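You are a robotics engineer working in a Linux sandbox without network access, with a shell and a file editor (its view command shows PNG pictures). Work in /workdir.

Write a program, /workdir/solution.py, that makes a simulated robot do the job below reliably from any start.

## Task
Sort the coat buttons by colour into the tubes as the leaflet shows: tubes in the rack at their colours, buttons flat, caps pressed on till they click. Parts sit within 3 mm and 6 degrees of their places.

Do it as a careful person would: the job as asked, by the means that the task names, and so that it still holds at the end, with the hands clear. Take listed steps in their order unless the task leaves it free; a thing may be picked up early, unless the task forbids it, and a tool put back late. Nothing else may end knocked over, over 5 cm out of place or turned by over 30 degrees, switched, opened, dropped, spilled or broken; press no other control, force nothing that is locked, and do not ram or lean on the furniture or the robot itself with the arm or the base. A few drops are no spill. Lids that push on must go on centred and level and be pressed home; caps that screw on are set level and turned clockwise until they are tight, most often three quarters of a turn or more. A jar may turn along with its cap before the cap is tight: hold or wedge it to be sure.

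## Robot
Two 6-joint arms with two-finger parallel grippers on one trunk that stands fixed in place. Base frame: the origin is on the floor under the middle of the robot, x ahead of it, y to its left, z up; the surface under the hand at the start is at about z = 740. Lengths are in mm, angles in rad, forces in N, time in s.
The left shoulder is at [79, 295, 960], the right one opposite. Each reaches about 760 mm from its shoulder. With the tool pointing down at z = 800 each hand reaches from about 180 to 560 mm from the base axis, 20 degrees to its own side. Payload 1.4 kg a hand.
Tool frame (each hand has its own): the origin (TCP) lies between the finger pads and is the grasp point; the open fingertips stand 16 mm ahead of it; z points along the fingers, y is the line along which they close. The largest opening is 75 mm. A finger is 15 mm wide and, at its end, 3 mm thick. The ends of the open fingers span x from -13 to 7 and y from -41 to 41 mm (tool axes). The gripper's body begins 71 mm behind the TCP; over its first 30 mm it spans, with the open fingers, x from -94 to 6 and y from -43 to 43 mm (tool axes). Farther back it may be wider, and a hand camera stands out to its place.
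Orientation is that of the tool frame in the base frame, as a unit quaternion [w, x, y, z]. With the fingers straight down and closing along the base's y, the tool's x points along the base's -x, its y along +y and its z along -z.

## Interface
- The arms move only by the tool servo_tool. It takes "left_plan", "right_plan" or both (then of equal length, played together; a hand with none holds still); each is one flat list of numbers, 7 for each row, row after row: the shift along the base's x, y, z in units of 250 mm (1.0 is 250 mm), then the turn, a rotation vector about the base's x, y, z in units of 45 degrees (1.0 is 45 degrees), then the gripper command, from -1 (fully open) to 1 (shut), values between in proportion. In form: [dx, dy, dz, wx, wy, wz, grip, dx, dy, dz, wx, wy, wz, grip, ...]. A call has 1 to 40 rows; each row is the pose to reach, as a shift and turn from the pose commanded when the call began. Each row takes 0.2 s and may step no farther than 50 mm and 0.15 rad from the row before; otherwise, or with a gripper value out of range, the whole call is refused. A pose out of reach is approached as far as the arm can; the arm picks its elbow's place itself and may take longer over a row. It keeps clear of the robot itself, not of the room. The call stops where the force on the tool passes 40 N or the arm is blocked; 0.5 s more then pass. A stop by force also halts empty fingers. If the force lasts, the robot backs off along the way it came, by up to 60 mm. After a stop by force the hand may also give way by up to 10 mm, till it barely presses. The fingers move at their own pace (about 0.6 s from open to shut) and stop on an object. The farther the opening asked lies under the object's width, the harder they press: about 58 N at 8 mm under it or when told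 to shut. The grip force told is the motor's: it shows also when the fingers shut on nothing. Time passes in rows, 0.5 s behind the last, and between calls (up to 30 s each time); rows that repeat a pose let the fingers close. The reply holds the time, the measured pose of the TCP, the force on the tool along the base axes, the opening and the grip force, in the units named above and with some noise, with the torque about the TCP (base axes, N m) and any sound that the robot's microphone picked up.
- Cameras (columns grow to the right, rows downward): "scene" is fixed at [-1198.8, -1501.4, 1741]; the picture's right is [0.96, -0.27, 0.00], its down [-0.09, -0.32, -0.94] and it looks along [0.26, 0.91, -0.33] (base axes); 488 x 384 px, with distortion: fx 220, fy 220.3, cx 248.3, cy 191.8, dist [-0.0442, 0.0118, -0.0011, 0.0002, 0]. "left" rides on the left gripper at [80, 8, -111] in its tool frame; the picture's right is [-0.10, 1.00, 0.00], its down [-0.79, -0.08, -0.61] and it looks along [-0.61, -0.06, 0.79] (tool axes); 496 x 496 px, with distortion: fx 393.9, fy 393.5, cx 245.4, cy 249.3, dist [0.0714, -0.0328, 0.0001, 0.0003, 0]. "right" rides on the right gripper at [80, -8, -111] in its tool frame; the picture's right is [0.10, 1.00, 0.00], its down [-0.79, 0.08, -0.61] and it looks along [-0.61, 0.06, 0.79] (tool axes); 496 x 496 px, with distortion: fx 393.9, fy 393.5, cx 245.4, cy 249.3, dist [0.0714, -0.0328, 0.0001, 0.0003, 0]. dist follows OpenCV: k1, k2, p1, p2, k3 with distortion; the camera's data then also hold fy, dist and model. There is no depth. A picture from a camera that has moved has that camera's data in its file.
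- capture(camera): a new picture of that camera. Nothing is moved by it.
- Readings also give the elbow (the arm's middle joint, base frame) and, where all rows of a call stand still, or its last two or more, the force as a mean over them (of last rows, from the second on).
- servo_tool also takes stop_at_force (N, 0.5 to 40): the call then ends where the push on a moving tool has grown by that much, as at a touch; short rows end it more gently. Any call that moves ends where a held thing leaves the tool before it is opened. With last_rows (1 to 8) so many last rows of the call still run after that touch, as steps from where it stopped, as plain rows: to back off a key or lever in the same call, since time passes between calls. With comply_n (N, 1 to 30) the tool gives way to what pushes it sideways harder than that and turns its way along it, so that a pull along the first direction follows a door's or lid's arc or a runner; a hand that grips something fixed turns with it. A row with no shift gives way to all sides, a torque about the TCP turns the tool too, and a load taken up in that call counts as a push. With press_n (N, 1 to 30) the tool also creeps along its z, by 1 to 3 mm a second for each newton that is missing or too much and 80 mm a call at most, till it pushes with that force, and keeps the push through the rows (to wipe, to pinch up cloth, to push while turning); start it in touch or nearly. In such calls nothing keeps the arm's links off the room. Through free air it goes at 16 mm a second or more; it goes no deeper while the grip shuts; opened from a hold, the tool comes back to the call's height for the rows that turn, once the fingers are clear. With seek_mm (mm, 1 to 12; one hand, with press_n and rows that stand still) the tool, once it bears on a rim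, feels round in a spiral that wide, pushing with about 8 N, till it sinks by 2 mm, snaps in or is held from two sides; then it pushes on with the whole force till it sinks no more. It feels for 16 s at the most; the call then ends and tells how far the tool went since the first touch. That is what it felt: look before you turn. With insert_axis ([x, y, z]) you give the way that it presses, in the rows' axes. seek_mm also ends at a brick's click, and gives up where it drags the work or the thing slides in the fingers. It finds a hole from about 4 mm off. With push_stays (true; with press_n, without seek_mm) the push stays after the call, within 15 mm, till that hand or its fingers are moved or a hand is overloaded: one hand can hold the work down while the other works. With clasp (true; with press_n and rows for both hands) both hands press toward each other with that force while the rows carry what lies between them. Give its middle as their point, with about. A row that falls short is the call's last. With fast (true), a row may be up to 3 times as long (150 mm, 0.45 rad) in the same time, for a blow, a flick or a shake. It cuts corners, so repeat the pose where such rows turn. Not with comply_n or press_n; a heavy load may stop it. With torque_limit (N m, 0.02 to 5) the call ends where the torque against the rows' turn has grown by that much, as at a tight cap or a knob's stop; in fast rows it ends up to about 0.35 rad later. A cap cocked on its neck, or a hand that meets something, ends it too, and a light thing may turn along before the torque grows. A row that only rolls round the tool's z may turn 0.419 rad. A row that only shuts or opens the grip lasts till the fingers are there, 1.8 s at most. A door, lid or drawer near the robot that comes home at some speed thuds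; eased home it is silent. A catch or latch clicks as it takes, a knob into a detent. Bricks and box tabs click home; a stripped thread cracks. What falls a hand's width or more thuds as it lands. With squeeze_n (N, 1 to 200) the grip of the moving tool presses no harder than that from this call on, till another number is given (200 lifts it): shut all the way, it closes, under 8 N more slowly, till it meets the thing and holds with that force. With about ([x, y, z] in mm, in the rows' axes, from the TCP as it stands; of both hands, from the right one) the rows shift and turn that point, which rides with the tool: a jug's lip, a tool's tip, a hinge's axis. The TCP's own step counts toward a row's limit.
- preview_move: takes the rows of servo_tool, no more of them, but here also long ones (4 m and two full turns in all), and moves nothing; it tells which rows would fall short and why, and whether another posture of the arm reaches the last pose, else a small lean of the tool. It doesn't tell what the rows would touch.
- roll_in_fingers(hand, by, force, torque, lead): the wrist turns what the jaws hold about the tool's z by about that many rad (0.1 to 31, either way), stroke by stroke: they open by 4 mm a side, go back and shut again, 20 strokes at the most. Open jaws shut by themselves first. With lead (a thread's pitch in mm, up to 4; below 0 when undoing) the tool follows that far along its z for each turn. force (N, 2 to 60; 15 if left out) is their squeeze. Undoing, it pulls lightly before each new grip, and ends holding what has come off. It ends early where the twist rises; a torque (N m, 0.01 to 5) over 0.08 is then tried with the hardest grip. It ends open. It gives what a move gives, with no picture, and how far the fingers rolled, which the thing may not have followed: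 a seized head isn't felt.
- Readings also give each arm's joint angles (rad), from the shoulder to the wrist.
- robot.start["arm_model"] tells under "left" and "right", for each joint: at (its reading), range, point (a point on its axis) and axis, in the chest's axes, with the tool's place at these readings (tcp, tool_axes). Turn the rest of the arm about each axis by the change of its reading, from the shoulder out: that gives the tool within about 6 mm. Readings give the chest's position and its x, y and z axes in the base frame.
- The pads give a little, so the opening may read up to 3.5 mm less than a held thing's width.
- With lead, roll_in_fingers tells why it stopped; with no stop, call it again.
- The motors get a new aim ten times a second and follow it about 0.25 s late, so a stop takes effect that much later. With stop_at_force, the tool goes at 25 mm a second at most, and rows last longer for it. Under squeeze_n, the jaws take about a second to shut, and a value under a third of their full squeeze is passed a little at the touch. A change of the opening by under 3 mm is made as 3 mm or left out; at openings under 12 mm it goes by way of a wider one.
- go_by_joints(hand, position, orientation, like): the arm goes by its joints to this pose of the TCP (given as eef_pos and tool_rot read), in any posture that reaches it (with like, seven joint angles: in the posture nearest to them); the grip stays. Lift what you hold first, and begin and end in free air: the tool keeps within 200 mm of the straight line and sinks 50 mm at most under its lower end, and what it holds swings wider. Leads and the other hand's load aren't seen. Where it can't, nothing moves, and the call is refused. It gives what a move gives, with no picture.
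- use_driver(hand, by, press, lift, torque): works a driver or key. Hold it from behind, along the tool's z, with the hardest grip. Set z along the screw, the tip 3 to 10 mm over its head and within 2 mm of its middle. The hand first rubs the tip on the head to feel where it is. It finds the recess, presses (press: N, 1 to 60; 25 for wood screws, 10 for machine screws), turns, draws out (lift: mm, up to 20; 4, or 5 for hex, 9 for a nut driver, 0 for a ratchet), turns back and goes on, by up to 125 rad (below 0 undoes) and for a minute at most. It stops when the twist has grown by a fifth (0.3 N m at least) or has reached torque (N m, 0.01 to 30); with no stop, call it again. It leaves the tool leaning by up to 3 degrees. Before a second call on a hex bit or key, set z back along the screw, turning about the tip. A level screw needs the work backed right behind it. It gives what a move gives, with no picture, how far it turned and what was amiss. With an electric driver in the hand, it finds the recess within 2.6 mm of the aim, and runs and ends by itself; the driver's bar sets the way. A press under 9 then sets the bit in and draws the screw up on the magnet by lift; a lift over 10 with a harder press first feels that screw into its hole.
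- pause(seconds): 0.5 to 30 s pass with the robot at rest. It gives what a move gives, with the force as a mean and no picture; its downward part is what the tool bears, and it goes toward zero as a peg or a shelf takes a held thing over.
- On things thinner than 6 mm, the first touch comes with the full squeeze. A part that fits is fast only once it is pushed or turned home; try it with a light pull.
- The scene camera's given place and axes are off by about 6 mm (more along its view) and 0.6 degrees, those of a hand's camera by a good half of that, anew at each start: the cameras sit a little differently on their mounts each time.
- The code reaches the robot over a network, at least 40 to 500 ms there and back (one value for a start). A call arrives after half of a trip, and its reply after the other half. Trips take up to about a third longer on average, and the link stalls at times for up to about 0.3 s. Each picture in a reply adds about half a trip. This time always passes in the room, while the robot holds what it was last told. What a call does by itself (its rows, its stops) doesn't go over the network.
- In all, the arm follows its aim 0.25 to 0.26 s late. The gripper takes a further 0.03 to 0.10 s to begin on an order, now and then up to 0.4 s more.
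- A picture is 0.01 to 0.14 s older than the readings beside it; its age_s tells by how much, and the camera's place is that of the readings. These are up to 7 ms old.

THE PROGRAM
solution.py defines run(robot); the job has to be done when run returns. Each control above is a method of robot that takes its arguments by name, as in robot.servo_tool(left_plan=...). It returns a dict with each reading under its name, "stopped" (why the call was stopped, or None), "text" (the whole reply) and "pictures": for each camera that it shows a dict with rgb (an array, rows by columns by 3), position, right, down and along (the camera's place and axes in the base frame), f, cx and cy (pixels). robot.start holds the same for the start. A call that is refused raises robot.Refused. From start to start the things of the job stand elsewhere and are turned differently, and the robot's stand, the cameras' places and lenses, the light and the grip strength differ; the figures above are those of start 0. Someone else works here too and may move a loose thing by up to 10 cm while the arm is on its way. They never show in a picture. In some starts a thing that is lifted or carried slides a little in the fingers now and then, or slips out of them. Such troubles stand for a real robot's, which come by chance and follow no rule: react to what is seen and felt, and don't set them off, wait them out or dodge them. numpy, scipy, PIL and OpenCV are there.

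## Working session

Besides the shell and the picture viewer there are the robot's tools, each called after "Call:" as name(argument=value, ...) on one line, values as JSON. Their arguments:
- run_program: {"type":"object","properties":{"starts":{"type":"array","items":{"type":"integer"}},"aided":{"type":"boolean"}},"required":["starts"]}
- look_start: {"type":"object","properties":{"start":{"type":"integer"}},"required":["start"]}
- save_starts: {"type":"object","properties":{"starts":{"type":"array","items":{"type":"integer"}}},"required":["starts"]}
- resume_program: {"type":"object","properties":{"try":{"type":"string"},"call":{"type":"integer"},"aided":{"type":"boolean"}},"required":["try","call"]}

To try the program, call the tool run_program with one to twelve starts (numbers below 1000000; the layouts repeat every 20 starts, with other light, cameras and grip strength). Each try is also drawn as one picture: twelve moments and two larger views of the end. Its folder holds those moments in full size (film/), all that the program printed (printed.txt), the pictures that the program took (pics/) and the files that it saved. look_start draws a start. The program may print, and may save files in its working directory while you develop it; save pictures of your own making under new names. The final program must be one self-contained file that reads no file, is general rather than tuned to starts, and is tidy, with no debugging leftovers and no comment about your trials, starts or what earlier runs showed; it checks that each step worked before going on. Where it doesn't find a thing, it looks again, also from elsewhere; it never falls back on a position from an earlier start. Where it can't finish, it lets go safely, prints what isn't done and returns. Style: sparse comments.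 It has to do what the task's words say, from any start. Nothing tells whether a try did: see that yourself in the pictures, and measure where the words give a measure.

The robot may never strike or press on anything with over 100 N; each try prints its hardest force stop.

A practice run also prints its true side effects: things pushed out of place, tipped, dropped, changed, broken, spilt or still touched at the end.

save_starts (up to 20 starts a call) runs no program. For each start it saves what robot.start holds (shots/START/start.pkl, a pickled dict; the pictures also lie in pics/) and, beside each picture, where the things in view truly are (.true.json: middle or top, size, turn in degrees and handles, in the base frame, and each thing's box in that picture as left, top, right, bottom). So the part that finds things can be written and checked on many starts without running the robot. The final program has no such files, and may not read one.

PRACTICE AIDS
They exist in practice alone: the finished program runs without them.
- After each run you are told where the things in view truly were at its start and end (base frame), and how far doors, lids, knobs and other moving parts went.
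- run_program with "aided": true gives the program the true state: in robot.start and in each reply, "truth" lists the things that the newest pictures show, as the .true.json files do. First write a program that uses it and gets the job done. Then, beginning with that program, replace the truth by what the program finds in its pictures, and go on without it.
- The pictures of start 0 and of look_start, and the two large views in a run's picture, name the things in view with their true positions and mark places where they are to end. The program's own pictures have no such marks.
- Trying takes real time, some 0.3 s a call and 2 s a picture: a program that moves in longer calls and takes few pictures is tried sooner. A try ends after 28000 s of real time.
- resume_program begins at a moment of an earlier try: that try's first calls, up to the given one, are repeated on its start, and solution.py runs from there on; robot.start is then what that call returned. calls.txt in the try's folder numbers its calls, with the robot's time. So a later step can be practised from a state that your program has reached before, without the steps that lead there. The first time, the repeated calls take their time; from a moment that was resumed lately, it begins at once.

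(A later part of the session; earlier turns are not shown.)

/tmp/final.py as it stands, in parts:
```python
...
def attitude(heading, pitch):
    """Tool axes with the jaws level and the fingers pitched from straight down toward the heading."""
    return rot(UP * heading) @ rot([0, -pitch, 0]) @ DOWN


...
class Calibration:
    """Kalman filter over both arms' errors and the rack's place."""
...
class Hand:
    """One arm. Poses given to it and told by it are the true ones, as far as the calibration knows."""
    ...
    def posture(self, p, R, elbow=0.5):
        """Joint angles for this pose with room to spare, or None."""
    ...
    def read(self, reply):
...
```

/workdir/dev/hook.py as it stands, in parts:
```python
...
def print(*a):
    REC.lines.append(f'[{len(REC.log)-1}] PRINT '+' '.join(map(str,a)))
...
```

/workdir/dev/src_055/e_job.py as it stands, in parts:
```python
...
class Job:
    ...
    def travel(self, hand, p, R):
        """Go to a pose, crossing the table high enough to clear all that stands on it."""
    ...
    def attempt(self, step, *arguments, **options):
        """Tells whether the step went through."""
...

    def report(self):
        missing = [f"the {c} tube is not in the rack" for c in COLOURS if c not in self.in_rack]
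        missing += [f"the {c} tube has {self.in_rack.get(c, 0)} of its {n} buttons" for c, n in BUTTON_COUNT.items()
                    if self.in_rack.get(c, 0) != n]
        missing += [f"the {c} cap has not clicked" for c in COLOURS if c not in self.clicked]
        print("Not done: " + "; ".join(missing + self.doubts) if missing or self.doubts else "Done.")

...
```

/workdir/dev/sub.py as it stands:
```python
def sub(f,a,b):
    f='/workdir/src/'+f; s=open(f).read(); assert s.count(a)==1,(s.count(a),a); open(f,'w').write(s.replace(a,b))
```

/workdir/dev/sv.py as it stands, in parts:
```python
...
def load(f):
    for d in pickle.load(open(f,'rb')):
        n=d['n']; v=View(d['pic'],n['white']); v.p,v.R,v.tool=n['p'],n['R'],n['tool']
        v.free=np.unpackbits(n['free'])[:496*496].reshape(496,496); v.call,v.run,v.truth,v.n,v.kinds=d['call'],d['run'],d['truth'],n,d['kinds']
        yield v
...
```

```bash
cd /workdir && cat dev/ends.py && echo ---- && cat dev/visits.py && ls runs | tail -5 && ls runs/047_start510 runs/047_start510/film && tail -12 src/e_job.py
```

```text
import sys,glob,cv2,numpy as np,os
ims=[]
for d in sorted(glob.glob(f'/workdir/runs/{sys.argv[1]}_start*')):
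    f=max(glob.glob(d+'/pics/*.png'),key=lambda f:int(os.path.basename(f).split('_')[0]))
    im=cv2.imread(f)[:330]; im=cv2.resize(im,(400,266),interpolation=cv2.INTER_AREA); cv2.putText(im,d[-3:],(3,16),0,.6,(0,0,255),2); ims.append(im)
ims+=[np.zeros_like(ims[0])]*(-len(ims)%4)
cv2.imwrite('/workdir/dev/m0.png',np.vstack([np.hstack(ims[i:i+4]) for i in range(0,len(ims),4)]))
----
exec(open('dev/lib.py').read())
import json
RACKS={0:(520,23,-86),1:(380,105,67),2:(507,105,-24),3:(326,-89,161),4:(430,-36,-120),5:(437,3,-81),6:(380,-101,-27),7:(359,63,49),8:(345,8,170),9:(411,-43,168)}
for s in range(10,20):
    T=[t for f in glob.glob(f'shots/{s}/pics/*.true.json') for t in (lambda j:j if isinstance(j,list) else j.get('things',[]))(json.load(open(f))) if t['name']=='tube rack']
    if T: RACKS[s]=(*T[0].get('centre',T[0].get('middle'))[:2],T[0].get('yaw',T[0].get('turn')))
rows=[];S=int(sys.argv[2])
for d in [d for d in sorted(glob.glob(f'runs/{sys.argv[1]}_start*')) if len(sys.argv)<4 or d[-3:] in sys.argv[3:]]:
    x,y,a=RACKS[int(d.split('start')[-1])%20]; holes={c:np.array([x,y,775.])+rot(UP*np.radians(a))@h for c,h in HOLES.items()}
    seq=[]
    for f in sorted(glob.glob(d+'/pics/*t.json'),key=lambda f:int(os.path.basename(f).split('_')[0])):
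        j=json.load(open(f)); p,R=Hand.told_camera(j); ray=R@[0,-0.17,1]; tip=p+ray/norm(ray)*147
        c=min(holes,key=lambda c:norm((holes[c]-tip)[:2])); c=c if norm((holes[c]-tip)[:2])<33 and tip[2]<870 else None
        if seq and seq[-1][0]==c: seq[-1]=(c,f,j,seq[-1][3]+1)
        else: seq.append((c,f,j,1))
    ims=[]
    for c,f,j,n in seq:
        if c and n>1:
            v=View(dict(j,rgb=cv2.imread(f[:-4]+'png')[...,::-1]),np.ones(3)); v.p,v.R=Hand.told_camera(j)
            im=cv2.resize(crop(v,holes[c],80,1),(S,S),interpolation=cv2.INTER_AREA); cv2.putText(im,c[:2] if ims else d[-3:],(1,10),0,.4,(255,0,0),1); ims.append(im)
    print(d[-3:],len(ims),end='; '); N=1600//S
    rows+=ims+[np.zeros((S,S,3),np.uint8)]*(-len(ims)%N)
sheet(rows,N)
051_start2
051_start7
052_start7
053_start7
054_start7
runs/047_start510:
calls.txt
film
film.png
pics
printed.txt
solution.py

runs/047_start510/film:
00_0s.png
01_53s.png
02_111s.png
03_180s.png
04_287s.png
05_442s.png
06_606s.png
07_786s.png
08_969s.png
09_1192s.png
10_1469s.png
11_1793s.png
        ready = any(self.attempt(self.prepare) for _ in range(3))
        for patience in (5, 7):
            while ready and self.open_steps(patience):
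                step = self.open_steps(patience)[0]
                self.failures[step] = 0 if self.attempt(self.take_step, *step) else self.failures[step] + 1
        self.attempt(self.empty_hands)
        self.attempt(self.look_over, self.hands[0], 300, 130, 1020, -0.6, 0.15)
        self.report()


def run(robot):
    Job(robot).run()
```

```bash
cd /workdir && python3 - <<'E'
exec(open('dev/sub.py').read())
sub('e_job.py','''        self.attempt(self.look_over, self.hands[0], 300, 130, 1020, -0.6, 0.15)
        self.report()''','''        self.attempt(self.withdraw)
        self.report()''')
sub('e_job.py','''    def report(self):''','''    def withdraw(self):
        self.travel(self.hands[0], np.array([300.0, 130, 1000]), attitude(-0.6, 0.15))

    def report(self):''')
E
python3 dev/final.py && python3 - <<'E'
import pickle,glob,sys
sys.path.insert(0,'/workdir')
import numpy as np, solution as S
class R: pass
for f in sorted(glob.glob('/workdir/shots/*/start.pkl'))[:20]:
    r=R(); r.start=pickle.load(open(f,'rb'))
    h=S.Hand(r,'left',S.Calibration())
    q=h.posture(np.array([300.0,130,1000]),S.attitude(-0.6,0.15),elbow=0.3)
    print(f.split('/')[-2], None if q is None else np.round(q,2))
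E
cp -r src dev/src_055b; cp solution.py dev/final_055.py
```

```text
once: ['__str__']
attrs never read: set()
lines 1823 long []
0 [0.62 0.12 1.61 1.27 1.57 0.01]
1 [0.62 0.12 1.61 1.27 1.57 0.01]
10 [0.62 0.12 1.61 1.27 1.57 0.02]
100 [0.62 0.12 1.61 1.27 1.57 0.02]
101 [0.62 0.12 1.61 1.27 1.57 0.02]
102 [0.62 0.12 1.61 1.27 1.57 0.02]
103 [0.61 0.12 1.61 1.27 1.57 0.01]
104 [0.61 0.12 1.61 1.27 1.57 0.01]
105 [0.62 0.12 1.61 1.27 1.57 0.02]
106 [0.62 0.12 1.61 1.27 1.57 0.02]
107 [0.61 0.12 1.61 1.27 1.57 0.01]
108 [0.62 0.12 1.61 1.27 1.57 0.02]
109 [0.62 0.11 1.61 1.27 1.57 0.02]
11 [0.62 0.12 1.61 1.27 1.57 0.02]
110 [0.62 0.12 1.61 1.27 1.57 0.02]
111 [0.62 0.12 1.61 1.27 1.57 0.02]
112 [0.62 0.12 1.61 1.27 1.57 0.02]
113 [0.62 0.12 1.61 1.27 1.57 0.02]
114 [0.61 0.12 1.61 1.27 1.57 0.01]
115 [0.62 0.12 1.61 1.27 1.57 0.02]
```

Call:
run_program(starts=[520,521,522,523,524,525,526,527,528,529])

```text
start 520: the program ran to its end; ended at 1406 s after 1329 calls; force stops 0; side effects: none; picture: runs/055_start520/film.png
truly, at the start (base frame, mm): tube rack middle [520.0, 23.0, 752.0], turned -86.0 degrees; coat button middle [359.0, 248.0, 747.0], turned -89.0 degrees; yellow-banded tube middle [374.0, -247.0, 763.0], turned -91.0 degrees; coat button middle [538.0, 356.0, 747.0], turned -46.0 degrees; coat button middle [389.0, 301.0, 747.0], turned -50.0 degrees; coat button middle [477.0, 243.0, 747.0], turned -10.0 degrees; coat button middle [365.0, 359.0, 747.0], turned -36.0 degrees; coat button middle [446.0, 302.0, 747.0], turned -46.0 degrees; cream-banded tube middle [446.0, -249.0, 763.0], turned -91.0 degrees; coat button middle [481.0, 357.0, 747.0], turned -70.0 degrees; coat button middle [418.0, 243.0, 747.0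], turned -91.0 degrees; tube cap middle [444.0, -320.0, 751.0], turned -91.0 degrees; tube cap middle [588.0, -323.0, 751.0], turned -91.0 degrees; tube cap middle [372.0, -318.0, 751.0], turned -91.0 degrees; tube cap middle [516.0, -321.0, 751.0], turned -91.0 degrees; tube tray middle [481.0, -285.0, 746.0], turned -91.0 degrees
truly, at the end (base frame, mm): tube rack middle [521.0, 22.0, 752.0], turned -86.0 degrees; blue-banded tube middle [519.0, 122.0, 771.0], turned -12.0 degrees; coat button middle [518.0, 121.0, 759.0], turned -108.0 degrees; yellow-banded tube middle [525.0, 55.0, 771.0], turned -62.0 degrees; coat button middle [524.0, 56.0, 771.0], turned -84.0 degrees; coat button middle [525.0, 56.0, 765.0], turned -27.0 degrees; pink-banded tube middle [530.0, -9.0, 771.0], turned -64.0 degrees; coat button middle [531.0, -9.0, 765.0], turned -87.0 degrees; coat button middle [530.0, -10.0, 771.0], turned -117.0 degrees; coat button middle [529.0, -9.0, 759.0], turned -71.0 degrees; cream-banded tube middle [535.0, -76.0, 771.0], turned -74.0 degrees; coat button middle [536.0, -76.0, 765.0], turned -153.0 degrees; coat button middle [533.0, -77.0, 759.0], turned -164.0 degrees; tube cap middle [519.0, 122.0, 788.0], turned -6.0 degrees; tube cap middle [525.0, 55.0, 788.0], turned -50.0 degrees; tube cap middle [535.0, -76.0, 788.0], turned -62.0 degrees
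Trouble: the pink button does not go into its place
Trouble: the pink button is not in its tube
Done.

start 521: the program ran to its end; ended at 2279 s after 1909 calls; force stops 0; side effects: none; picture: runs/055_start521/film.png
truly, at the start (base frame, mm): tube rack middle [380.0, 105.0, 752.0], turned 67.0 degrees; blue-banded tube middle [462.0, -172.0, 763.0], turned -108.0 degrees; coat button middle [357.0, 449.0, 747.0], turned -33.0 degrees; coat button middle [447.0, 399.0, 747.0], turned -84.0 degrees; coat button middle [305.0, 337.0, 747.0], turned -85.0 degrees; coat button middle [477.0, 458.0, 747.0], turned -42.0 degrees; coat button middle [332.0, 392.0, 747.0], turned -46.0 degrees; coat button middle [424.0, 340.0, 747.0], turned -5.0 degrees; coat button middle [303.0, 448.0, 747.0], turned -31.0 degrees; coat button middle [388.0, 397.0, 747.0], turned -42.0 degrees; coat button middle [477.0, 345.0, 747.0], turned -43.0 degrees; cream-banded tube middle [393.0, -150.0, 763.0], turned -108.0 degrees; coat button middle [419.0, 454.0, 747.0], turned -66.0 degrees; coat button middle [365.0, 336.0, 747.0], turned -87.0 degrees; tube cap middle [372.0, -218.0, 751.0], turned -108.0 degrees; tube cap middle [509.0, -261.0, 751.0], turned -108.0 degrees
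truly, at the end (base frame, mm): tube rack middle [380.0, 106.0, 752.0], turned 67.0 degrees; blue-banded tube middle [335.0, 17.0, 771.0], turned -62.0 degrees; coat button middle [334.0, 18.0, 759.0], turned -107.0 degrees; coat button middle [336.0, 18.0, 771.0], turned -143.0 degrees; coat button middle [335.0, 19.0, 765.0], turned -139.0 degrees; yellow-banded tube middle [362.0, 78.0, 771.0], turned -72.0 degrees; coat button middle [361.0, 78.0, 765.0], turned -66.0 degrees; coat button middle [362.0, 78.0, 771.0], turned -101.0 degrees; coat button middle [362.0, 79.0, 759.0], turned -43.0 degrees; pink-banded tube middle [387.0, 139.0, 771.0], turned -71.0 degrees; tube cap middle [415.0, -57.0, 747.0], turned -92.0 degrees; tube cap middle [362.0, 78.0, 788.0], turned -29.0 degrees; coat button tray middle [390.0, 396.0, 746.0], turned -88.0 degrees; leaflet middle [646.0, 173.0, 873.0], turned -90.0 degrees; tube tray middle [417.0, -195.0, 746.0], turned -108.0 degrees
Trouble: the rack is not to be seen
Trouble: the rack is not to be seen
Trouble: the rack is not to be seen
Trouble: the rack is not to be seen
Trouble: the rack is not to be seen
Trouble: the rack is not to be seen
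Trouble: the rack is not to be seen
Trouble: the rack is not to be seen
Trouble: the rack is not to be seen
Trouble: the rack is not to be seen
Trouble: the rack is not to be seen
Trouble: the rack is not to be seen
Trouble: the rack is not to be seen
Not done: the blue cap has not clicked

start 522: the program ran to its end; ended at 1737 s after 1310 calls; force stops 0; side effects: none; picture: runs/055_start522/film.png
truly, at the start (base frame, mm): tube rack middle [507.0, 105.0, 752.0], turned -24.0 degrees; blue-banded tube middle [557.0, -127.0, 763.0], turned -73.0 degrees; coat button middle [432.0, 400.0, 747.0], turned -5.0 degrees; coat button middle [535.0, 397.0, 747.0], turned -56.0 degrees; coat button middle [438.0, 276.0, 747.0], turned -57.0 degrees; yellow-banded tube middle [419.0, -168.0, 763.0], turned -73.0 degrees; coat button middle [533.0, 463.0, 747.0], turned -14.0 degrees; pink-banded tube middle [626.0, -106.0, 763.0], turned -73.0 degrees; coat button middle [483.0, 368.0, 747.0], turned -14.0 degrees; coat button middle [586.0, 362.0, 747.0], turned -16.0 degrees; cream-banded tube middle [488.0, -148.0, 763.0], turned -73.0 degrees; coat button middle [484.0, 433.0, 747.0], turned -38.0 degrees; tube cap middle [509.0, -216.0, 751.0], turned -73.0 degrees; tube cap middle [647.0, -174.0, 751.0], turned -73.0 degrees; tube cap middle [440.0, -236.0, 751.0], turned -73.0 degrees; tube cap middle [578.0, -195.0, 751.0], turned -73.0 degrees
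truly, at the end (base frame, mm): tube rack middle [508.0, 104.0, 752.0], turned -24.0 degrees; cream-banded tube middle [602.0, 70.0, 771.0], turned -48.0 degrees; coat button middle [601.0, 69.0, 765.0], turned -92.0 degrees; coat button middle [602.0, 71.0, 759.0], turned -76.0 degrees; tube cap middle [541.0, 96.0, 788.0], turned -13.0 degrees; tube cap middle [602.0, 70.0, 788.0], turned -14.0 degrees; coat button tray middle [490.0, 368.0, 746.0], turned -60.0 degrees
Trouble: the fingers did not get hold of the cream button
Trouble: the fingers did not get hold of the cream button
Done.

start 523: the program ran to its end; ended at 1531 s after 1135 calls; force stops 0; side effects: none; picture: runs/055_start523/film.png
truly, at the start (base frame, mm): tube rack middle [326.0, -89.0, 752.0], turned 161.0 degrees; blue-banded tube middle [466.0, -366.0, 763.0], turned -100.0 degrees; coat button middle [358.0, 197.0, 747.0], turned -37.0 degrees; coat button middle [444.0, 141.0, 747.0], turned -88.0 degrees; coat button middle [298.0, 89.0, 747.0], turned -89.0 degrees; yellow-banded tube middle [324.0, -340.0, 763.0], turned -100.0 degrees; coat button middle [478.0, 197.0, 747.0], turned -46.0 degrees; coat button middle [329.0, 142.0, 747.0], turned -50.0 degrees; coat button middle [416.0, 83.0, 747.0], turned -10.0 degrees; pink-banded tube middle [537.0, -379.0, 763.0], turned -100.0 degrees; coat button middle [304.0, 200.0, 747.0], turned -36.0 degrees; coat button middle [385.0, 143.0, 747.0], turned -46.0 degrees; coat button middle [469.0, 84.0, 747.0], turned -48.0 degrees; cream-banded tube middle [395.0, -353.0, 763.0], turned -100.0 degrees; coat button middle [420.0, 197.0, 747.0], turned -70.0 degrees; coat button middle [357.0, 84.0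, 747.0], turned -91.0 degrees
truly, at the end (base frame, mm): tube rack middle [326.0, -90.0, 752.0], turned 161.0 degrees; blue-banded tube middle [418.0, -128.0, 771.0], turned -64.0 degrees; coat button middle [419.0, -128.0, 765.0], turned -62.0 degrees; coat button middle [418.0, -128.0, 771.0], turned -87.0 degrees; coat button middle [419.0, -129.0, 759.0], turned -128.0 degrees; yellow-banded tube middle [355.0, -107.0, 771.0], turned -58.0 degrees; coat button middle [355.0, -106.0, 759.0], turned -85.0 degrees; coat button middle [355.0, -106.0, 771.0], turned -74.0 degrees; coat button middle [356.0, -105.0, 765.0], turned -36.0 degrees; pink-banded tube middle [293.0, -85.0, 771.0], turned -48.0 degrees; coat button middle [293.0, -86.0, 759.0], turned -73.0 degrees; coat button middle [293.0, -85.0, 771.0], turned -80.0 degrees; coat button middle [294.0, -85.0, 765.0], turned -132.0 degrees; cream-banded tube middle [231.0, -63.0, 771.0], turned -37.0 degrees; coat button middle [232.0, -63.0, 759.0], turned -119.0 degrees; coat button middle [232.0, -62.0, 765.0], turned -128.0 degrees
Trouble: the blue button slipped out of the fingers
Trouble: the fingers did not get hold of the pink button
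Done.

start 524: the program ran to its end; ended at 1365 s after 1200 calls; force stops 0; side effects: none; picture: runs/055_start524/film.png
truly, at the start (base frame, mm): tube rack middle [430.0, -36.0, 752.0], turned -120.0 degrees; coat button middle [326.0, 304.0, 747.0], turned -29.0 degrees; coat button middle [420.0, 261.0, 747.0], turned -80.0 degrees; coat button middle [283.0, 188.0, 747.0], turned -81.0 degrees; yellow-banded tube middle [411.0, -285.0, 763.0], turned -96.0 degrees; coat button middle [445.0, 322.0, 747.0], turned -37.0 degrees; coat button middle [305.0, 246.0, 747.0], turned -42.0 degrees; coat button middle [401.0, 201.0, 747.0], turned -1.0 degrees; pink-banded tube middle [626.0, -306.0, 763.0], turned -96.0 degrees; coat button middle [273.0, 299.0, 747.0], turned -27.0 degrees; coat button middle [361.0, 255.0, 747.0], turned -37.0 degrees; coat button middle [453.0, 209.0, 747.0], turned -39.0 degrees; cream-banded tube middle [483.0, -292.0, 763.0], turned -96.0 degrees; coat button middle [388.0, 314.0, 747.0], turned -61.0 degrees; coat button middle [342.0, 192.0, 747.0], turned -83.0 degrees; tube cap middle [476.0, -362.0, 751.0], turned -96.0 degrees
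truly, at the end (base frame, mm): tube rack middle [430.0, -36.0, 752.0], turned -120.0 degrees; blue-banded tube middle [484.0, 47.0, 771.0], turned -57.0 degrees; coat button middle [484.0, 47.0, 765.0], turned -101.0 degrees; yellow-banded tube middle [451.0, -10.0, 771.0], turned -65.0 degrees; coat button middle [452.0, -10.0, 765.0], turned -101.0 degrees; coat button middle [451.0, -10.0, 759.0], turned -28.0 degrees; pink-banded tube middle [420.0, -68.0, 771.0], turned -65.0 degrees; coat button middle [421.0, -68.0, 771.0], turned -23.0 degrees; coat button middle [421.0, -68.0, 765.0], turned -79.0 degrees; coat button middle [421.0, -67.0, 759.0], turned -49.0 degrees; cream-banded tube middle [387.0, -124.0, 771.0], turned -71.0 degrees; coat button middle [388.0, -125.0, 759.0], turned -120.0 degrees; coat button middle [386.0, -125.0, 765.0], turned -114.0 degrees; tube cap middle [484.0, 47.0, 788.0], turned -48.0 degrees; tube cap middle [451.0, -10.0, 788.0], turned -56.0 degrees; coat button tray middle [363.0, 254.0, 746.0], turned -84.0 degrees
Done.

start 525: the program ran to its end; ended at 1043 s after 1073 calls; force stops 0; side effects: none; picture: runs/055_start525/film.png
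truly, at the start (base frame, mm): tube rack middle [437.0, 3.0, 752.0], turned -81.0 degrees; blue-banded tube middle [393.0, -263.0, 763.0], turned -107.0 degrees; coat button middle [339.0, 329.0, 747.0], turned -29.0 degrees; coat button middle [432.0, 286.0, 747.0], turned -80.0 degrees; yellow-banded tube middle [255.0, -220.0, 763.0], turned -107.0 degrees; coat button middle [457.0, 346.0, 747.0], turned -38.0 degrees; coat button middle [317.0, 271.0, 747.0], turned -42.0 degrees; coat button middle [412.0, 225.0, 747.0], turned -2.0 degrees; pink-banded tube middle [461.0, -284.0, 763.0], turned -107.0 degrees; coat button middle [373.0, 279.0, 747.0], turned -38.0 degrees; coat button middle [465.0, 233.0, 747.0], turned -40.0 degrees; cream-banded tube middle [324.0, -241.0, 763.0], turned -107.0 degrees; coat button middle [400.0, 338.0, 747.0], turned -62.0 degrees; coat button middle [353.0, 217.0, 747.0], turned -83.0 degrees; tube cap middle [303.0, -309.0, 751.0], turned -107.0 degrees; tube cap middle [440.0, -352.0, 751.0], turned -107.0 degrees
truly, at the end (base frame, mm): tube rack middle [437.0, 3.0, 752.0], turned -81.0 degrees; yellow-banded tube middle [438.0, 36.0, 771.0], turned -140.0 degrees; coat button middle [437.0, 37.0, 765.0], turned -79.0 degrees; pink-banded tube middle [448.0, -28.0, 771.0], turned -74.0 degrees; coat button middle [448.0, -27.0, 765.0], turned -131.0 degrees; coat button middle [447.0, -29.0, 771.0], turned -74.0 degrees; coat button middle [448.0, -29.0, 759.0], turned -70.0 degrees; cream-banded tube middle [459.0, -94.0, 771.0], turned -93.0 degrees; coat button middle [460.0, -93.0, 765.0], turned -117.0 degrees; coat button middle [459.0, -93.0, 759.0], turned -140.0 degrees; tube cap middle [428.0,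 101.0, 788.0], turned -92.0 degrees; tube cap middle [438.0, 36.0, 788.0], turned -59.0 degrees; tube cap middle [459.0, -94.0, 788.0], turned -75.0 degrees; coat button tray middle [375.0, 278.0, 746.0], turned -84.0 degrees; tube tray middle [347.0, -286.0, 746.0], turned -107.0 degrees; leaflet middle [642.0, 40.0, 873.0], turned -90.0 degrees
Done.

start 526: the program ran to its end; ended at 1748 s after 1361 calls; force stops 0; side effects: none; picture: runs/055_start526/film.png
truly, at the start (base frame, mm): tube rack middle [380.0, -101.0, 752.0], turned -27.0 degrees; blue-banded tube middle [564.0, -367.0, 763.0], turned -106.0 degrees; coat button middle [395.0, 235.0, 747.0], turned -55.0 degrees; coat button middle [460.0, 156.0, 747.0], turned -106.0 degrees; yellow-banded tube middle [425.0, -328.0, 763.0], turned -106.0 degrees; coat button middle [509.0, 199.0, 747.0], turned -63.0 degrees; coat button middle [350.0, 192.0, 747.0], turned -68.0 degrees; coat button middle [416.0, 110.0, 747.0], turned -27.0 degrees; coat button middle [345.0, 255.0, 747.0], turned -53.0 degrees; coat button middle [405.0, 175.0, 747.0], turned -64.0 degrees; coat button middle [467.0, 94.0, 747.0], turned -65.0 degrees; cream-banded tube middle [495.0, -347.0, 763.0], turned -106.0 degrees; coat button middle [454.0, 217.0, 747.0], turned -88.0 degrees; coat button middle [360.0, 128.0, 747.0], turned -109.0 degrees; tube cap middle [476.0, -416.0, 751.0], turned -106.0 degrees; tube cap middle [614.0, -454.0, 751.0], turned -106.0 degrees
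truly, at the end (base frame, mm): tube rack middle [380.0, -101.0, 752.0], turned -27.0 degrees; coat button middle [471.0, -140.0, 759.0], turned -152.0 degrees; tube cap middle [295.0, -52.0, 788.0], turned -44.0 degrees; tube cap middle [471.0, -140.0, 788.0], turned -70.0 degrees; coat button tray middle [406.0, 174.0, 746.0], turned -110.0 degrees; tube tray middle [520.0, -392.0, 746.0], turned -106.0 degrees
Trouble: the fingers did not get hold of the blue button
Trouble: the pink button slipped out of the fingers
Trouble: the cream button does not go into its place
Trouble: the cream button is not in its tube
Done.

start 527: the program ran to its end; ended at 1044 s after 1055 calls; force stops 0; side effects: none; picture: runs/055_start527/film.png
truly, at the start (base frame, mm): tube rack middle [359.0, 63.0, 752.0], turned 49.0 degrees; blue-banded tube middle [396.0, -165.0, 763.0], turned -91.0 degrees; coat button middle [348.0, 392.0, 747.0], turned -40.0 degrees; coat button middle [431.0, 332.0, 747.0], turned -91.0 degrees; yellow-banded tube middle [252.0, -162.0, 763.0], turned -91.0 degrees; coat button middle [467.0, 387.0, 747.0], turned -48.0 degrees; coat button middle [316.0, 338.0, 747.0], turned -53.0 degrees; coat button middle [401.0, 276.0, 747.0], turned -12.0 degrees; pink-banded tube middle [468.0, -166.0, 763.0], turned -91.0 degrees; coat button middle [373.0, 337.0, 747.0], turned -48.0 degrees; coat button middle [454.0, 274.0, 747.0], turned -50.0 degrees; cream-banded tube middle [324.0, -163.0, 763.0], turned -91.0 degrees; coat button middle [410.0, 390.0, 747.0], turned -72.0 degrees; coat button middle [342.0, 279.0, 747.0], turned -94.0 degrees; tube cap middle [323.0, -234.0, 751.0], turned -91.0 degrees; tube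 cap middle [467.0, -237.0, 751.0], turned -91.0 degrees
truly, at the end (base frame, mm): tube rack middle [358.0, 63.0, 752.0], turned 49.0 degrees; pink-banded tube middle [375.0, 92.0, 771.0], turned -53.0 degrees; coat button middle [374.0, 92.0, 765.0], turned -91.0 degrees; cream-banded tube middle [419.0, 141.0, 771.0], turned -54.0 degrees; coat button middle [419.0, 142.0, 765.0], turned -108.0 degrees; tube cap middle [375.0, 92.0, 788.0], turned -111.0 degrees; tube cap middle [419.0, 141.0, 788.0], turned -51.0 degrees; coat button tray middle [374.0, 335.0, 746.0], turned -95.0 degrees; leaflet middle [642.0, 90.0, 873.0], turned -90.0 degrees; tube tray middle [360.0, -200.0, 746.0], turned -91.0 degrees
Done.

start 528: the program ran to its end; ended at 1069 s after 1051 calls; force stops 0; side effects: none; picture: runs/055_start528/film.png
truly, at the start (base frame, mm): tube rack middle [345.0, 8.0, 752.0], turned 170.0 degrees; blue-banded tube middle [466.0, -174.0, 763.0], turned -82.0 degrees; coat button middle [323.0, 337.0, 747.0], turned -37.0 degrees; coat button middle [410.0, 281.0, 747.0], turned -88.0 degrees; coat button middle [264.0, 228.0, 747.0], turned -89.0 degrees; yellow-banded tube middle [324.0, -194.0, 763.0], turned -82.0 degrees; coat button middle [443.0, 338.0, 747.0], turned -45.0 degrees; coat button middle [294.0, 282.0, 747.0], turned -50.0 degrees; coat button middle [382.0, 224.0, 747.0], turned -9.0 degrees; pink-banded tube middle [538.0, -163.0, 763.0], turned -82.0 degrees; coat button middle [269.0, 340.0, 747.0], turned -35.0 degrees; coat button middle [351.0, 283.0, 747.0], turned -46.0 degrees; coat button middle [435.0, 225.0, 747.0], turned -47.0 degrees; cream-banded tube middle [395.0, -184.0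, 763.0], turned -82.0 degrees; coat button middle [385.0, 338.0, 747.0], turned -70.0 degrees; coat button middle [323.0, 224.0, 747.0], turned -91.0 degrees
truly, at the end (base frame, mm): tube rack middle [345.0, 8.0, 752.0], turned 170.0 degrees; blue-banded tube middle [441.0, -15.0, 771.0], turned -65.0 degrees; coat button middle [443.0, -15.0, 771.0], turned -89.0 degrees; coat button middle [441.0, -15.0, 759.0], turned -124.0 degrees; coat button middle [441.0, -14.0, 765.0], turned -75.0 degrees; yellow-banded tube middle [376.0, -3.0, 771.0], turned -61.0 degrees; coat button middle [377.0, -5.0, 765.0], turned -93.0 degrees; coat button middle [376.0, -3.0, 771.0], turned -90.0 degrees; coat button middle [377.0, -4.0, 759.0], turned -38.0 degrees; pink-banded tube middle [311.0, 8.0, 771.0], turned -52.0 degrees; coat button middle [312.0, 9.0, 765.0], turned -90.0 degrees; coat button middle [311.0, 8.0, 759.0], turned -86.0 degrees; cream-banded tube middle [246.0, 20.0, 771.0], turned -45.0 degrees; coat button middle [247.0, 19.0, 759.0], turned -133.0 degrees; tube cap middle [441.0, -15.0, 788.0], turned -52.0 degrees; tube cap middle [376.0, -3.0, 788.0], turned -47.0 degrees
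Done.

start 529: the program ran to its end; ended at 1035 s after 1109 calls; force stops 0; side effects: none; picture: runs/055_start529/film.png
truly, at the start (base frame, mm): tube rack middle [411.0, -43.0, 752.0], turned 168.0 degrees; blue-banded tube middle [423.0, -247.0, 763.0], turned -75.0 degrees; coat button middle [391.0, 248.0, 747.0], turned -35.0 degrees; coat button middle [478.0, 195.0, 747.0], turned -87.0 degrees; coat button middle [334.0, 139.0, 747.0], turned -87.0 degrees; yellow-banded tube middle [284.0, -284.0, 763.0], turned -75.0 degrees; coat button middle [510.0, 252.0, 747.0], turned -44.0 degrees; coat button middle [363.0, 192.0, 747.0], turned -49.0 degrees; coat button middle [452.0, 137.0, 747.0], turned -8.0 degrees; pink-banded tube middle [492.0, -229.0, 763.0], turned -75.0 degrees; coat button middle [337.0, 250.0, 747.0], turned -34.0 degrees; coat button middle [419.0, 195.0, 747.0], turned -44.0 degrees; coat button middle [505.0, 139.0, 747.0], turned -46.0 degrees; cream-banded tube middle [353.0, -266.0, 763.0], turned -75.0 degrees; coat button middle [452.0, 251.0, 747.0], turned -68.0 degrees; coat button middle [393.0, 135.0, 747.0], turned -89.0 degrees
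truly, at the end (base frame, mm): tube rack middle [411.0, -43.0, 752.0], turned 168.0 degrees; blue-banded tube middle [506.0, -70.0, 771.0], turned -53.0 degrees; coat button middle [507.0, -70.0, 771.0], turned -70.0 degrees; coat button middle [507.0, -69.0, 765.0], turned -127.0 degrees; coat button middle [505.0, -69.0, 759.0], turned -98.0 degrees; yellow-banded tube middle [442.0, -56.0, 771.0], turned -43.0 degrees; coat button middle [443.0, -57.0, 765.0], turned -79.0 degrees; coat button middle [441.0, -57.0, 759.0], turned -66.0 degrees; coat button middle [441.0, -57.0, 771.0], turned -24.0 degrees; pink-banded tube middle [378.0, -42.0, 771.0], turned -45.0 degrees; coat button middle [377.0, -42.0, 759.0], turned -105.0 degrees; coat button middle [377.0, -41.0, 771.0], turned -77.0 degrees; coat button middle [377.0, -41.0, 765.0], turned -72.0 degrees; cream-banded tube middle [313.0, -28.0, 771.0], turned -30.0 degrees; coat button middle [312.0, -28.0, 759.0], turned -155.0 degrees; coat button middle [312.0, -29.0, 765.0], turned -118.0 degrees
Trouble: the fingers did not get hold of the pink button
Done.
```

```bash
cd /workdir && cat runs/055_start521/printed.txt | head -30 && wc -l runs/055_start521/calls.txt && ls runs/055_start521/pics | wc -l && cat dev/pics.py && head -5 runs/055_start521/calls.txt
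```

```text
Trouble: the rack is not to be seen
Trouble: the rack is not to be seen
Trouble: the rack is not to be seen
Trouble: the rack is not to be seen
Trouble: the rack is not to be seen
Trouble: the rack is not to be seen
Trouble: the rack is not to be seen
Trouble: the rack is not to be seen
Trouble: the rack is not to be seen
Trouble: the rack is not to be seen
Trouble: the rack is not to be seen
Trouble: the rack is not to be seen
Trouble: the rack is not to be seen
Not done: the blue cap has not clicked
1909 runs/055_start521/calls.txt
744
import sys,glob,cv2,numpy as np,os
run,size,cols=sys.argv[1],int(sys.argv[2]),int(sys.argv[3]); a,b=int(sys.argv[4]),int(sys.argv[5]); ims=[]
for f in sorted(glob.glob(f'/workdir/runs/{run}/pics/*.png'),key=lambda f:int(os.path.basename(f).split('_')[0])):
    n=int(os.path.basename(f).split('_')[0])
    if a<=n<=b:
        im=cv2.resize(cv2.imread(f)[20:330,93:403],(size,size),interpolation=cv2.INTER_AREA); cv2.putText(im,str(n),(3,16),0,.55,(0,0,255),2); ims.append(im)
ims+=[np.zeros_like(ims[0])]*(-len(ims)%cols)
cv2.imwrite('/workdir/dev/'+(sys.argv[6] if len(sys.argv)>6 else 'm0')+'.png',np.vstack([np.hstack(ims[i:i+cols]) for i in range(0,len(ims),cols)]))
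1 2.5 s servo_tool
2 4.1 s servo_tool
3 4.3 s capture
4 6.1 s servo_tool
5 6.3 s capture
```

View /workdir/runs/055_start521/film.png

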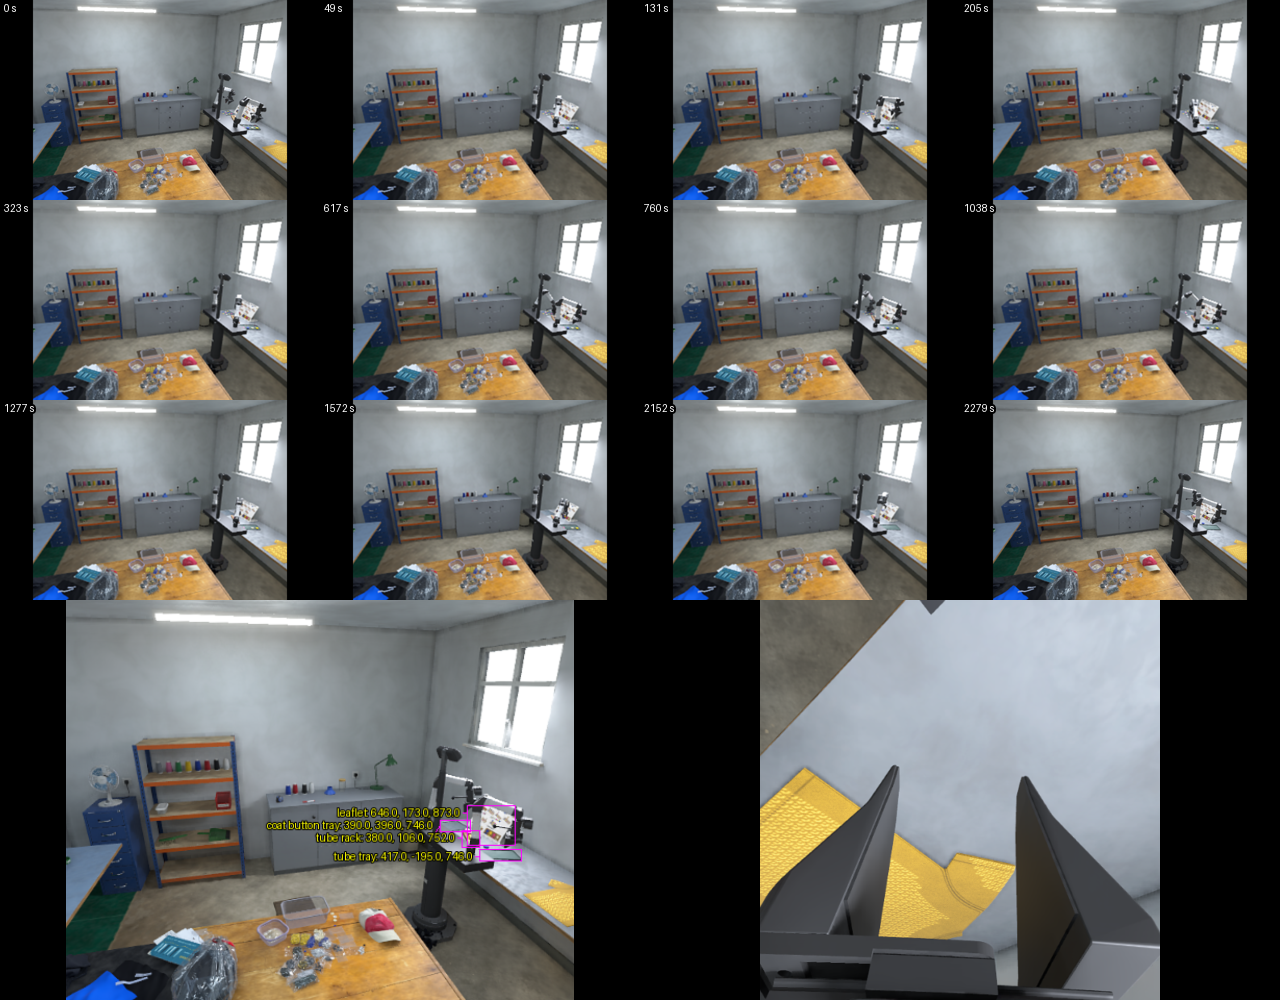

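```bash
cd /workdir && ls runs/055_start521/pics/*.png | xargs -n1 basename | sort -n | awk '{printf "%s ", $0}' | sed 's/_left.png/L/g; s/_right.png/R/g' ; echo; ls -la --time-style=full-iso runs/055_start52*/printed.txt; cat > dev/full.py <<'E'
import sys,glob,cv2,numpy as np,os
run,size,cols=sys.argv[1],int(sys.argv[2]),int(sys.argv[3]); want=[int(a) for a in sys.argv[4:]]; ims=[]
fs={int(os.path.basename(f).split('_')[0]):f for f in glob.glob(f'/workdir/runs/{run}/pics/*t.png')}
for n in want:
    if n in fs:
        im=cv2.resize(cv2.imread(fs[n]),(size,size),interpolation=cv2.INTER_AREA); cv2.putText(im,str(n)+fs[n].split('_')[-1][0],(3,16),0,.55,(0,0,255),2); ims.append(im)
ims+=[np.zeros_like(ims[0])]*(-len(ims)%cols)
cv2.imwrite('/workdir/dev/m0.png',np.vstack([np.hstack(ims[i:i+cols]) for i in range(0,len(ims),cols)]))
E
```

```text
000L 000R 000_scene.png 003L 006L 008L 010L 013L 015L 018L 020L 023L 025L 029L 034R 036R 039R 041R 044R 046R 049R 051R 054R 056R 059R 061R 064R 066R 070R 073R 075R 078R 080R 083R 085R 088R 091R 095R 097R 100R 102R 105R 108R 111R 116R 121R 133R 137R 139R 141R 146R 149R 151R 154R 156R 158R 162R 164R 185L 190L 193L 196L 202L 205L 215L 219L 231L 234L 241R 244R 255R 259R 263R 265R 267R 270R 272R 276R 279R 282R 285R 287R 289R 291R 293R 295R 318L 322L 325L 329L 334L 337L 350L 354L 364L 367L 374R 378R 387R 391R 393R 395R 397R 399R 401R 404R 406R 408R 428L 433L 436L 439L 444L 447L 458L 462L 473L 476L 482L 485L 498L 502L 516L 519L 521L 523L 525L 527L 529L 531L 533L 535L 541L 545L 553L 559L 565L 568L 592L 595L 600L 603L 610L 617L 622L 625L 641L 645L 650L 654L 665L 671L 676L 679L 693L 708L 711L 716L 720L 729L 736L 742L 746L 756L 765L 789L 806L 809L 814L 818L 827L 834L 840L 844L 863L 866L 871L 877L 881L 889L 897L 902L 905L 916L 920L 925L 929L 939L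 944L 950L 955L 959L 968L 981L 984L 989L 993L 1001L 1008L 1014L 1017L 1027L 1030L 1035L 1039L 1046L 1052L 1057L 1060L 1069L 1072L 1077L 1081L 1092L 1099L 1105L 1109L 1131L 1134L 1139L 1143L 1152L 1159L 1164L 1169L 1179L 1182L 1188R 1191R 1200R 1203R 1206R 1208R 1210R 1215R 1218R 1220R 1222R 1224R 1228R 1231R 1233R 1235R 1237R 1239R 1241R 1243R 1245R 1272L 1275L 1281R 1284R 1294R 1297R 1299R 1301R 1303R 1306R 1308R 1310R 1332L 1335L 1341R 1345R 1355R 1359R 1361R 1363R 1365R 1367R 1369R 1390L 1394L 1400R 1404R 1417R 1420R 1422R 1424R 1426R 1428R 1430R 1432R 1434R 1457L 1460L 1466R 1469R 1480R 1483R 1485R 1487R 1489R 1491R 1493R 1495R 1497R 1521R 1525R 1535R 1538R 1541R 1543R 1545R 1547R 1549R 1551R 1553R 1555R 1574L 1577L 1582L 1585L 1595L 1598L 1607L 1613L 1640R 1643R 1652R 1655R 1657R 1659R 1661R 1663R 1665R 1667R 1669R 1672R 1691L 1694L 1699L 1702L 1714L 1718L 1729L 1735L 1756R 1761R 1765R 1794L 1797L 1806L 1809L 1822L 1833L 1840L 1862L 1865L 1871R 1875R 1885R 1889R 1891R 1893R 1895R 1897R 1899R 1901R 1922L 1925L 1931R 1934R 1943R 1946R 1948R 1950R 1952R 1955R 1957R 1959R 1961R 
-rw-r--r-- 1 agent agent 102 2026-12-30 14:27:16.917807531 +0000 runs/055_start520/printed.txt
-rw-r--r-- 1 agent agent 507 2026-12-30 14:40:08.281835724 +0000 runs/055_start521/printed.txt
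-rw-r--r-- 1 agent agent 122 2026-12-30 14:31:04.153815837 +0000 runs/055_start522/printed.txt
-rw-r--r-- 1 agent agent 115 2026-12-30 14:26:24.137805602 +0000 runs/055_start523/printed.txt
-rw-r--r-- 1 agent agent   6 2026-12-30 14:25:45.853804203 +0000 runs/055_start524/printed.txt
-rw-r--r-- 1 agent agent   6 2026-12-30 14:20:24.541792459 +0000 runs/055_start525/printed.txt
-rw-r--r-- 1 agent agent 213 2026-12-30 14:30:20.701814249 +0000 runs/055_start526/printed.txt
-rw-r--r-- 1 agent agent   6 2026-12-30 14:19:51.121791238 +0000 runs/055_start527/printed.txt
-rw-r--r-- 1 agent agent   6 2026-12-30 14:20:20.601792315 +0000 runs/055_start528/printed.txt
-rw-r--r-- 1 agent agent  63 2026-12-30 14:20:34.181792812 +0000 runs/055_start529/printed.txt
```

```bash
cd /workdir && python3 dev/full.py 055_start521 320 5 1188 1191 1200 1203 1206 1208 1210 1215 1218 1220 1222 1224 1228 1231 1233 1235 1237 1239 1241 1243
```

```text
(no output)
```

View /workdir/dev/m0.png

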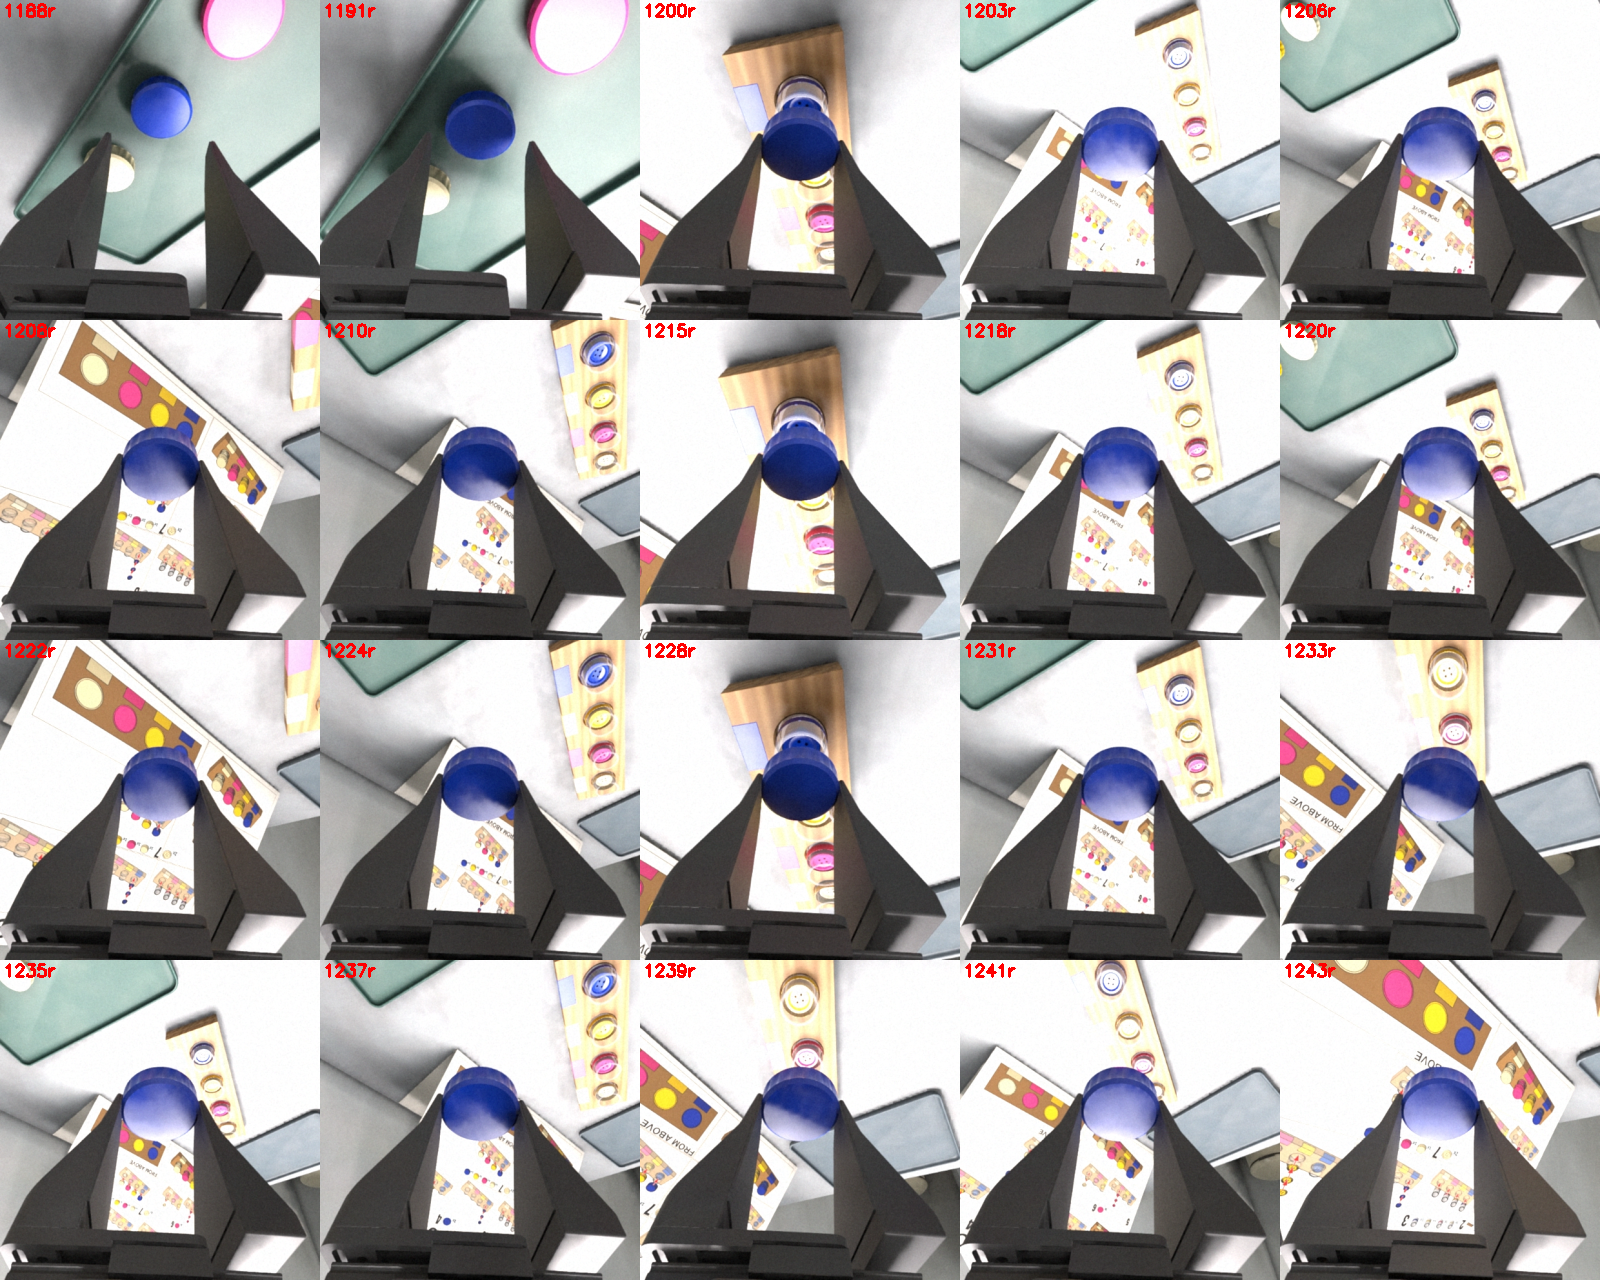

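Call:
save_starts(starts=[521])

```text
shots/521: start.pkl, pics/000_scene.true.json, pics/000_right.true.json, pics/000_left.true.json
```

```bash
cd /workdir && cat dev/lib.py && echo ------- && cat dev/mkres.py && echo ------ && cat dev/mk.sh && nproc && cat runs/055_start521/pics/1200_right.json
```

```text
import pickle,glob,sys,os
os.chdir('/workdir')
exec(''.join(open(f).read() for f in ['src/a_geom.py','src/b_view.py']+sorted(glob.glob('src/c_*.py'))+['src/d_hand.py','src/e_job.py']))
dbg=lambda *a,**k:None
np.set_printoptions(suppress=True,precision=2,linewidth=200)
def views(run,calls=None):
    log,notes=pickle.load(open(f'runs/{run}/log.pkl','rb')); out=[]
    have=[n['call'] for n in notes if 'free' in n]; want=calls and {max([h for h in have if h<=c] or [0]) for c in calls}
    for n in notes:
        if 'free' not in n or (want and n['call'] not in want): continue
        o=log[n['call']][2]; v=View(o['pictures'][n['hand']],n['white']); v.p,v.R,v.tool,v.free=n['p'],n['R'],n['tool'],n['free']
        v.free=v.free if v.free.ndim==2 else np.unpackbits(v.free)[:496*496].reshape(496,496); v.call=n['call']; v.n=n; v.truth=o.get('truth'); v.tag=n['tag']; v.run=run; out.append(v)
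    return out
def crop(v,pt,half,scale,marks=(),gain=1.0):
    c=v.project(pt) if len(pt)==3 else np.array(pt,float)
    M=np.array([[scale,0,(half-c[0])*scale],[0,scale,(half-c[1])*scale]],float); n=int(2*half*scale)
    im=np.uint8(np.clip(cv2.warpAffine(v.rgb*gain,M,(n,n),flags=cv2.INTER_CUBIC),0,255))
    for uv,col in marks:
        for q in np.atleast_2d(uv)@M[:,:2].T+M[:,2]: cv2.circle(im,(int(round(q[0])),int(round(q[1]))),1,col,-1)
    return im[::-1,::-1].copy() if False else im
def sheet(ims,cols,out='dev/m0.png'):
    h=max(i.shape[0] for i in ims); w=max(i.shape[1] for i in ims)
    ims=[np.pad(i,((0,h-i.shape[0]),(0,w-i.shape[1]),(0,0))) for i in ims]+[np.zeros((h,w,3),np.uint8)]*(-len(ims)%cols)
    cv2.imwrite(out,np.vstack([np.hstack(ims[i:i+cols]) for i in range(0,len(ims),cols)])[...,::-1])
def plots(groups,W=1500,H=230,out='dev/m0.png'):
    ims=[]
    for g in groups:
        im=np.full((H,W,3),255,np.uint8); lo,hi=min(np.min(a) for a in g),max(np.max(a) for a in g)
        for a,c in zip(g,[(255,0,0),(0,0,255),(0,150,0),(0,0,0)]):
            P=np.c_[np.linspace(40,W-5,len(a)),H-8-(np.array(a)-lo)/(hi-lo+1e-9)*(H-16)].astype(np.int32); cv2.polylines(im,[P],False,c,1,cv2.LINE_AA)
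            for q in P: cv2.circle(im,tuple(map(int,q)),2,c,-1)
        cv2.putText(im,'%.0f'%hi,(0,14),0,.45,(0,0,0)); cv2.putText(im,'%.0f'%lo,(0,H-4),0,.45,(0,0,0)); ims.append(im)
    sheet(ims,1,out)
import json
def picview(run,n):
    f=glob.glob(f'runs/{run}/pics/{n:03d}_*.png')[0]; d=json.load(open(f[:-4]+'.json')); d['rgb']=cv2.imread(f)[...,::-1]
    v=View(d,np.ones(3)); v.p,v.R=Hand.told_camera(d); v.balance(table_white(v)); return v
-------
import pickle,sys,numpy as np
run,body=sys.argv[1],open(sys.argv[2]).read()
s=pickle.load(open(f'/workdir/shots/{run}/start.pkl','rb')) if run.isdigit() else pickle.load(open(f'/workdir/runs/{run}/log.pkl','rb'))[0][0][2]
def plain(x):
    if isinstance(x,dict): return {k:plain(v) for k,v in x.items() if k not in('rgb','text','truth')}
    if isinstance(x,np.ndarray): return x.tolist()
    if isinstance(x,(list,tuple)): return [plain(v) for v in x]
    if isinstance(x,np.generic): return x.item()
    return x
open('/workdir/dev/x_res.py','w').write(f'''
START0={plain(s)!r}
def resumed(robot):
    now=robot.start; robot.start=START0
    job=Job(robot)
    if 'left_eef_pos' not in now: now=robot.pause(seconds=0.5)
    for h in job.hands:
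        h.q=np.array(now[h.name+'_joint angles'])[Chain.JOINTS]; h.read(now); h.q_aim=h.q_goal=h.q
        h.aim,h.aim_age=h.chain.forward(h.q)[:2],np.inf
        job.lift(h); h.jaws(75)
    return job
'''+body)
------
#!/bin/bash
cd /workdir; cat src/a_geom.py src/b_view.py src/c_*.py src/d_hand.py src/e_job.py "$@" dev/hook.py > solution.py; python3 -m py_compile solution.py; date
2
{"position": [279.7, -43.2, 947.6], "right": [-0.8236, 0.5671, 0.0034], "down": [0.4257, 0.6141, 0.6646], "along": [0.3748, 0.5488, -0.7472], "f": 393.9, "cx": 245.4, "cy": 249.3, "fy": 393.5, "dist": [0.0714, -0.0328, 0.0001, 0.0003, 0], "model": "radial", "age_s": 0.126}
```

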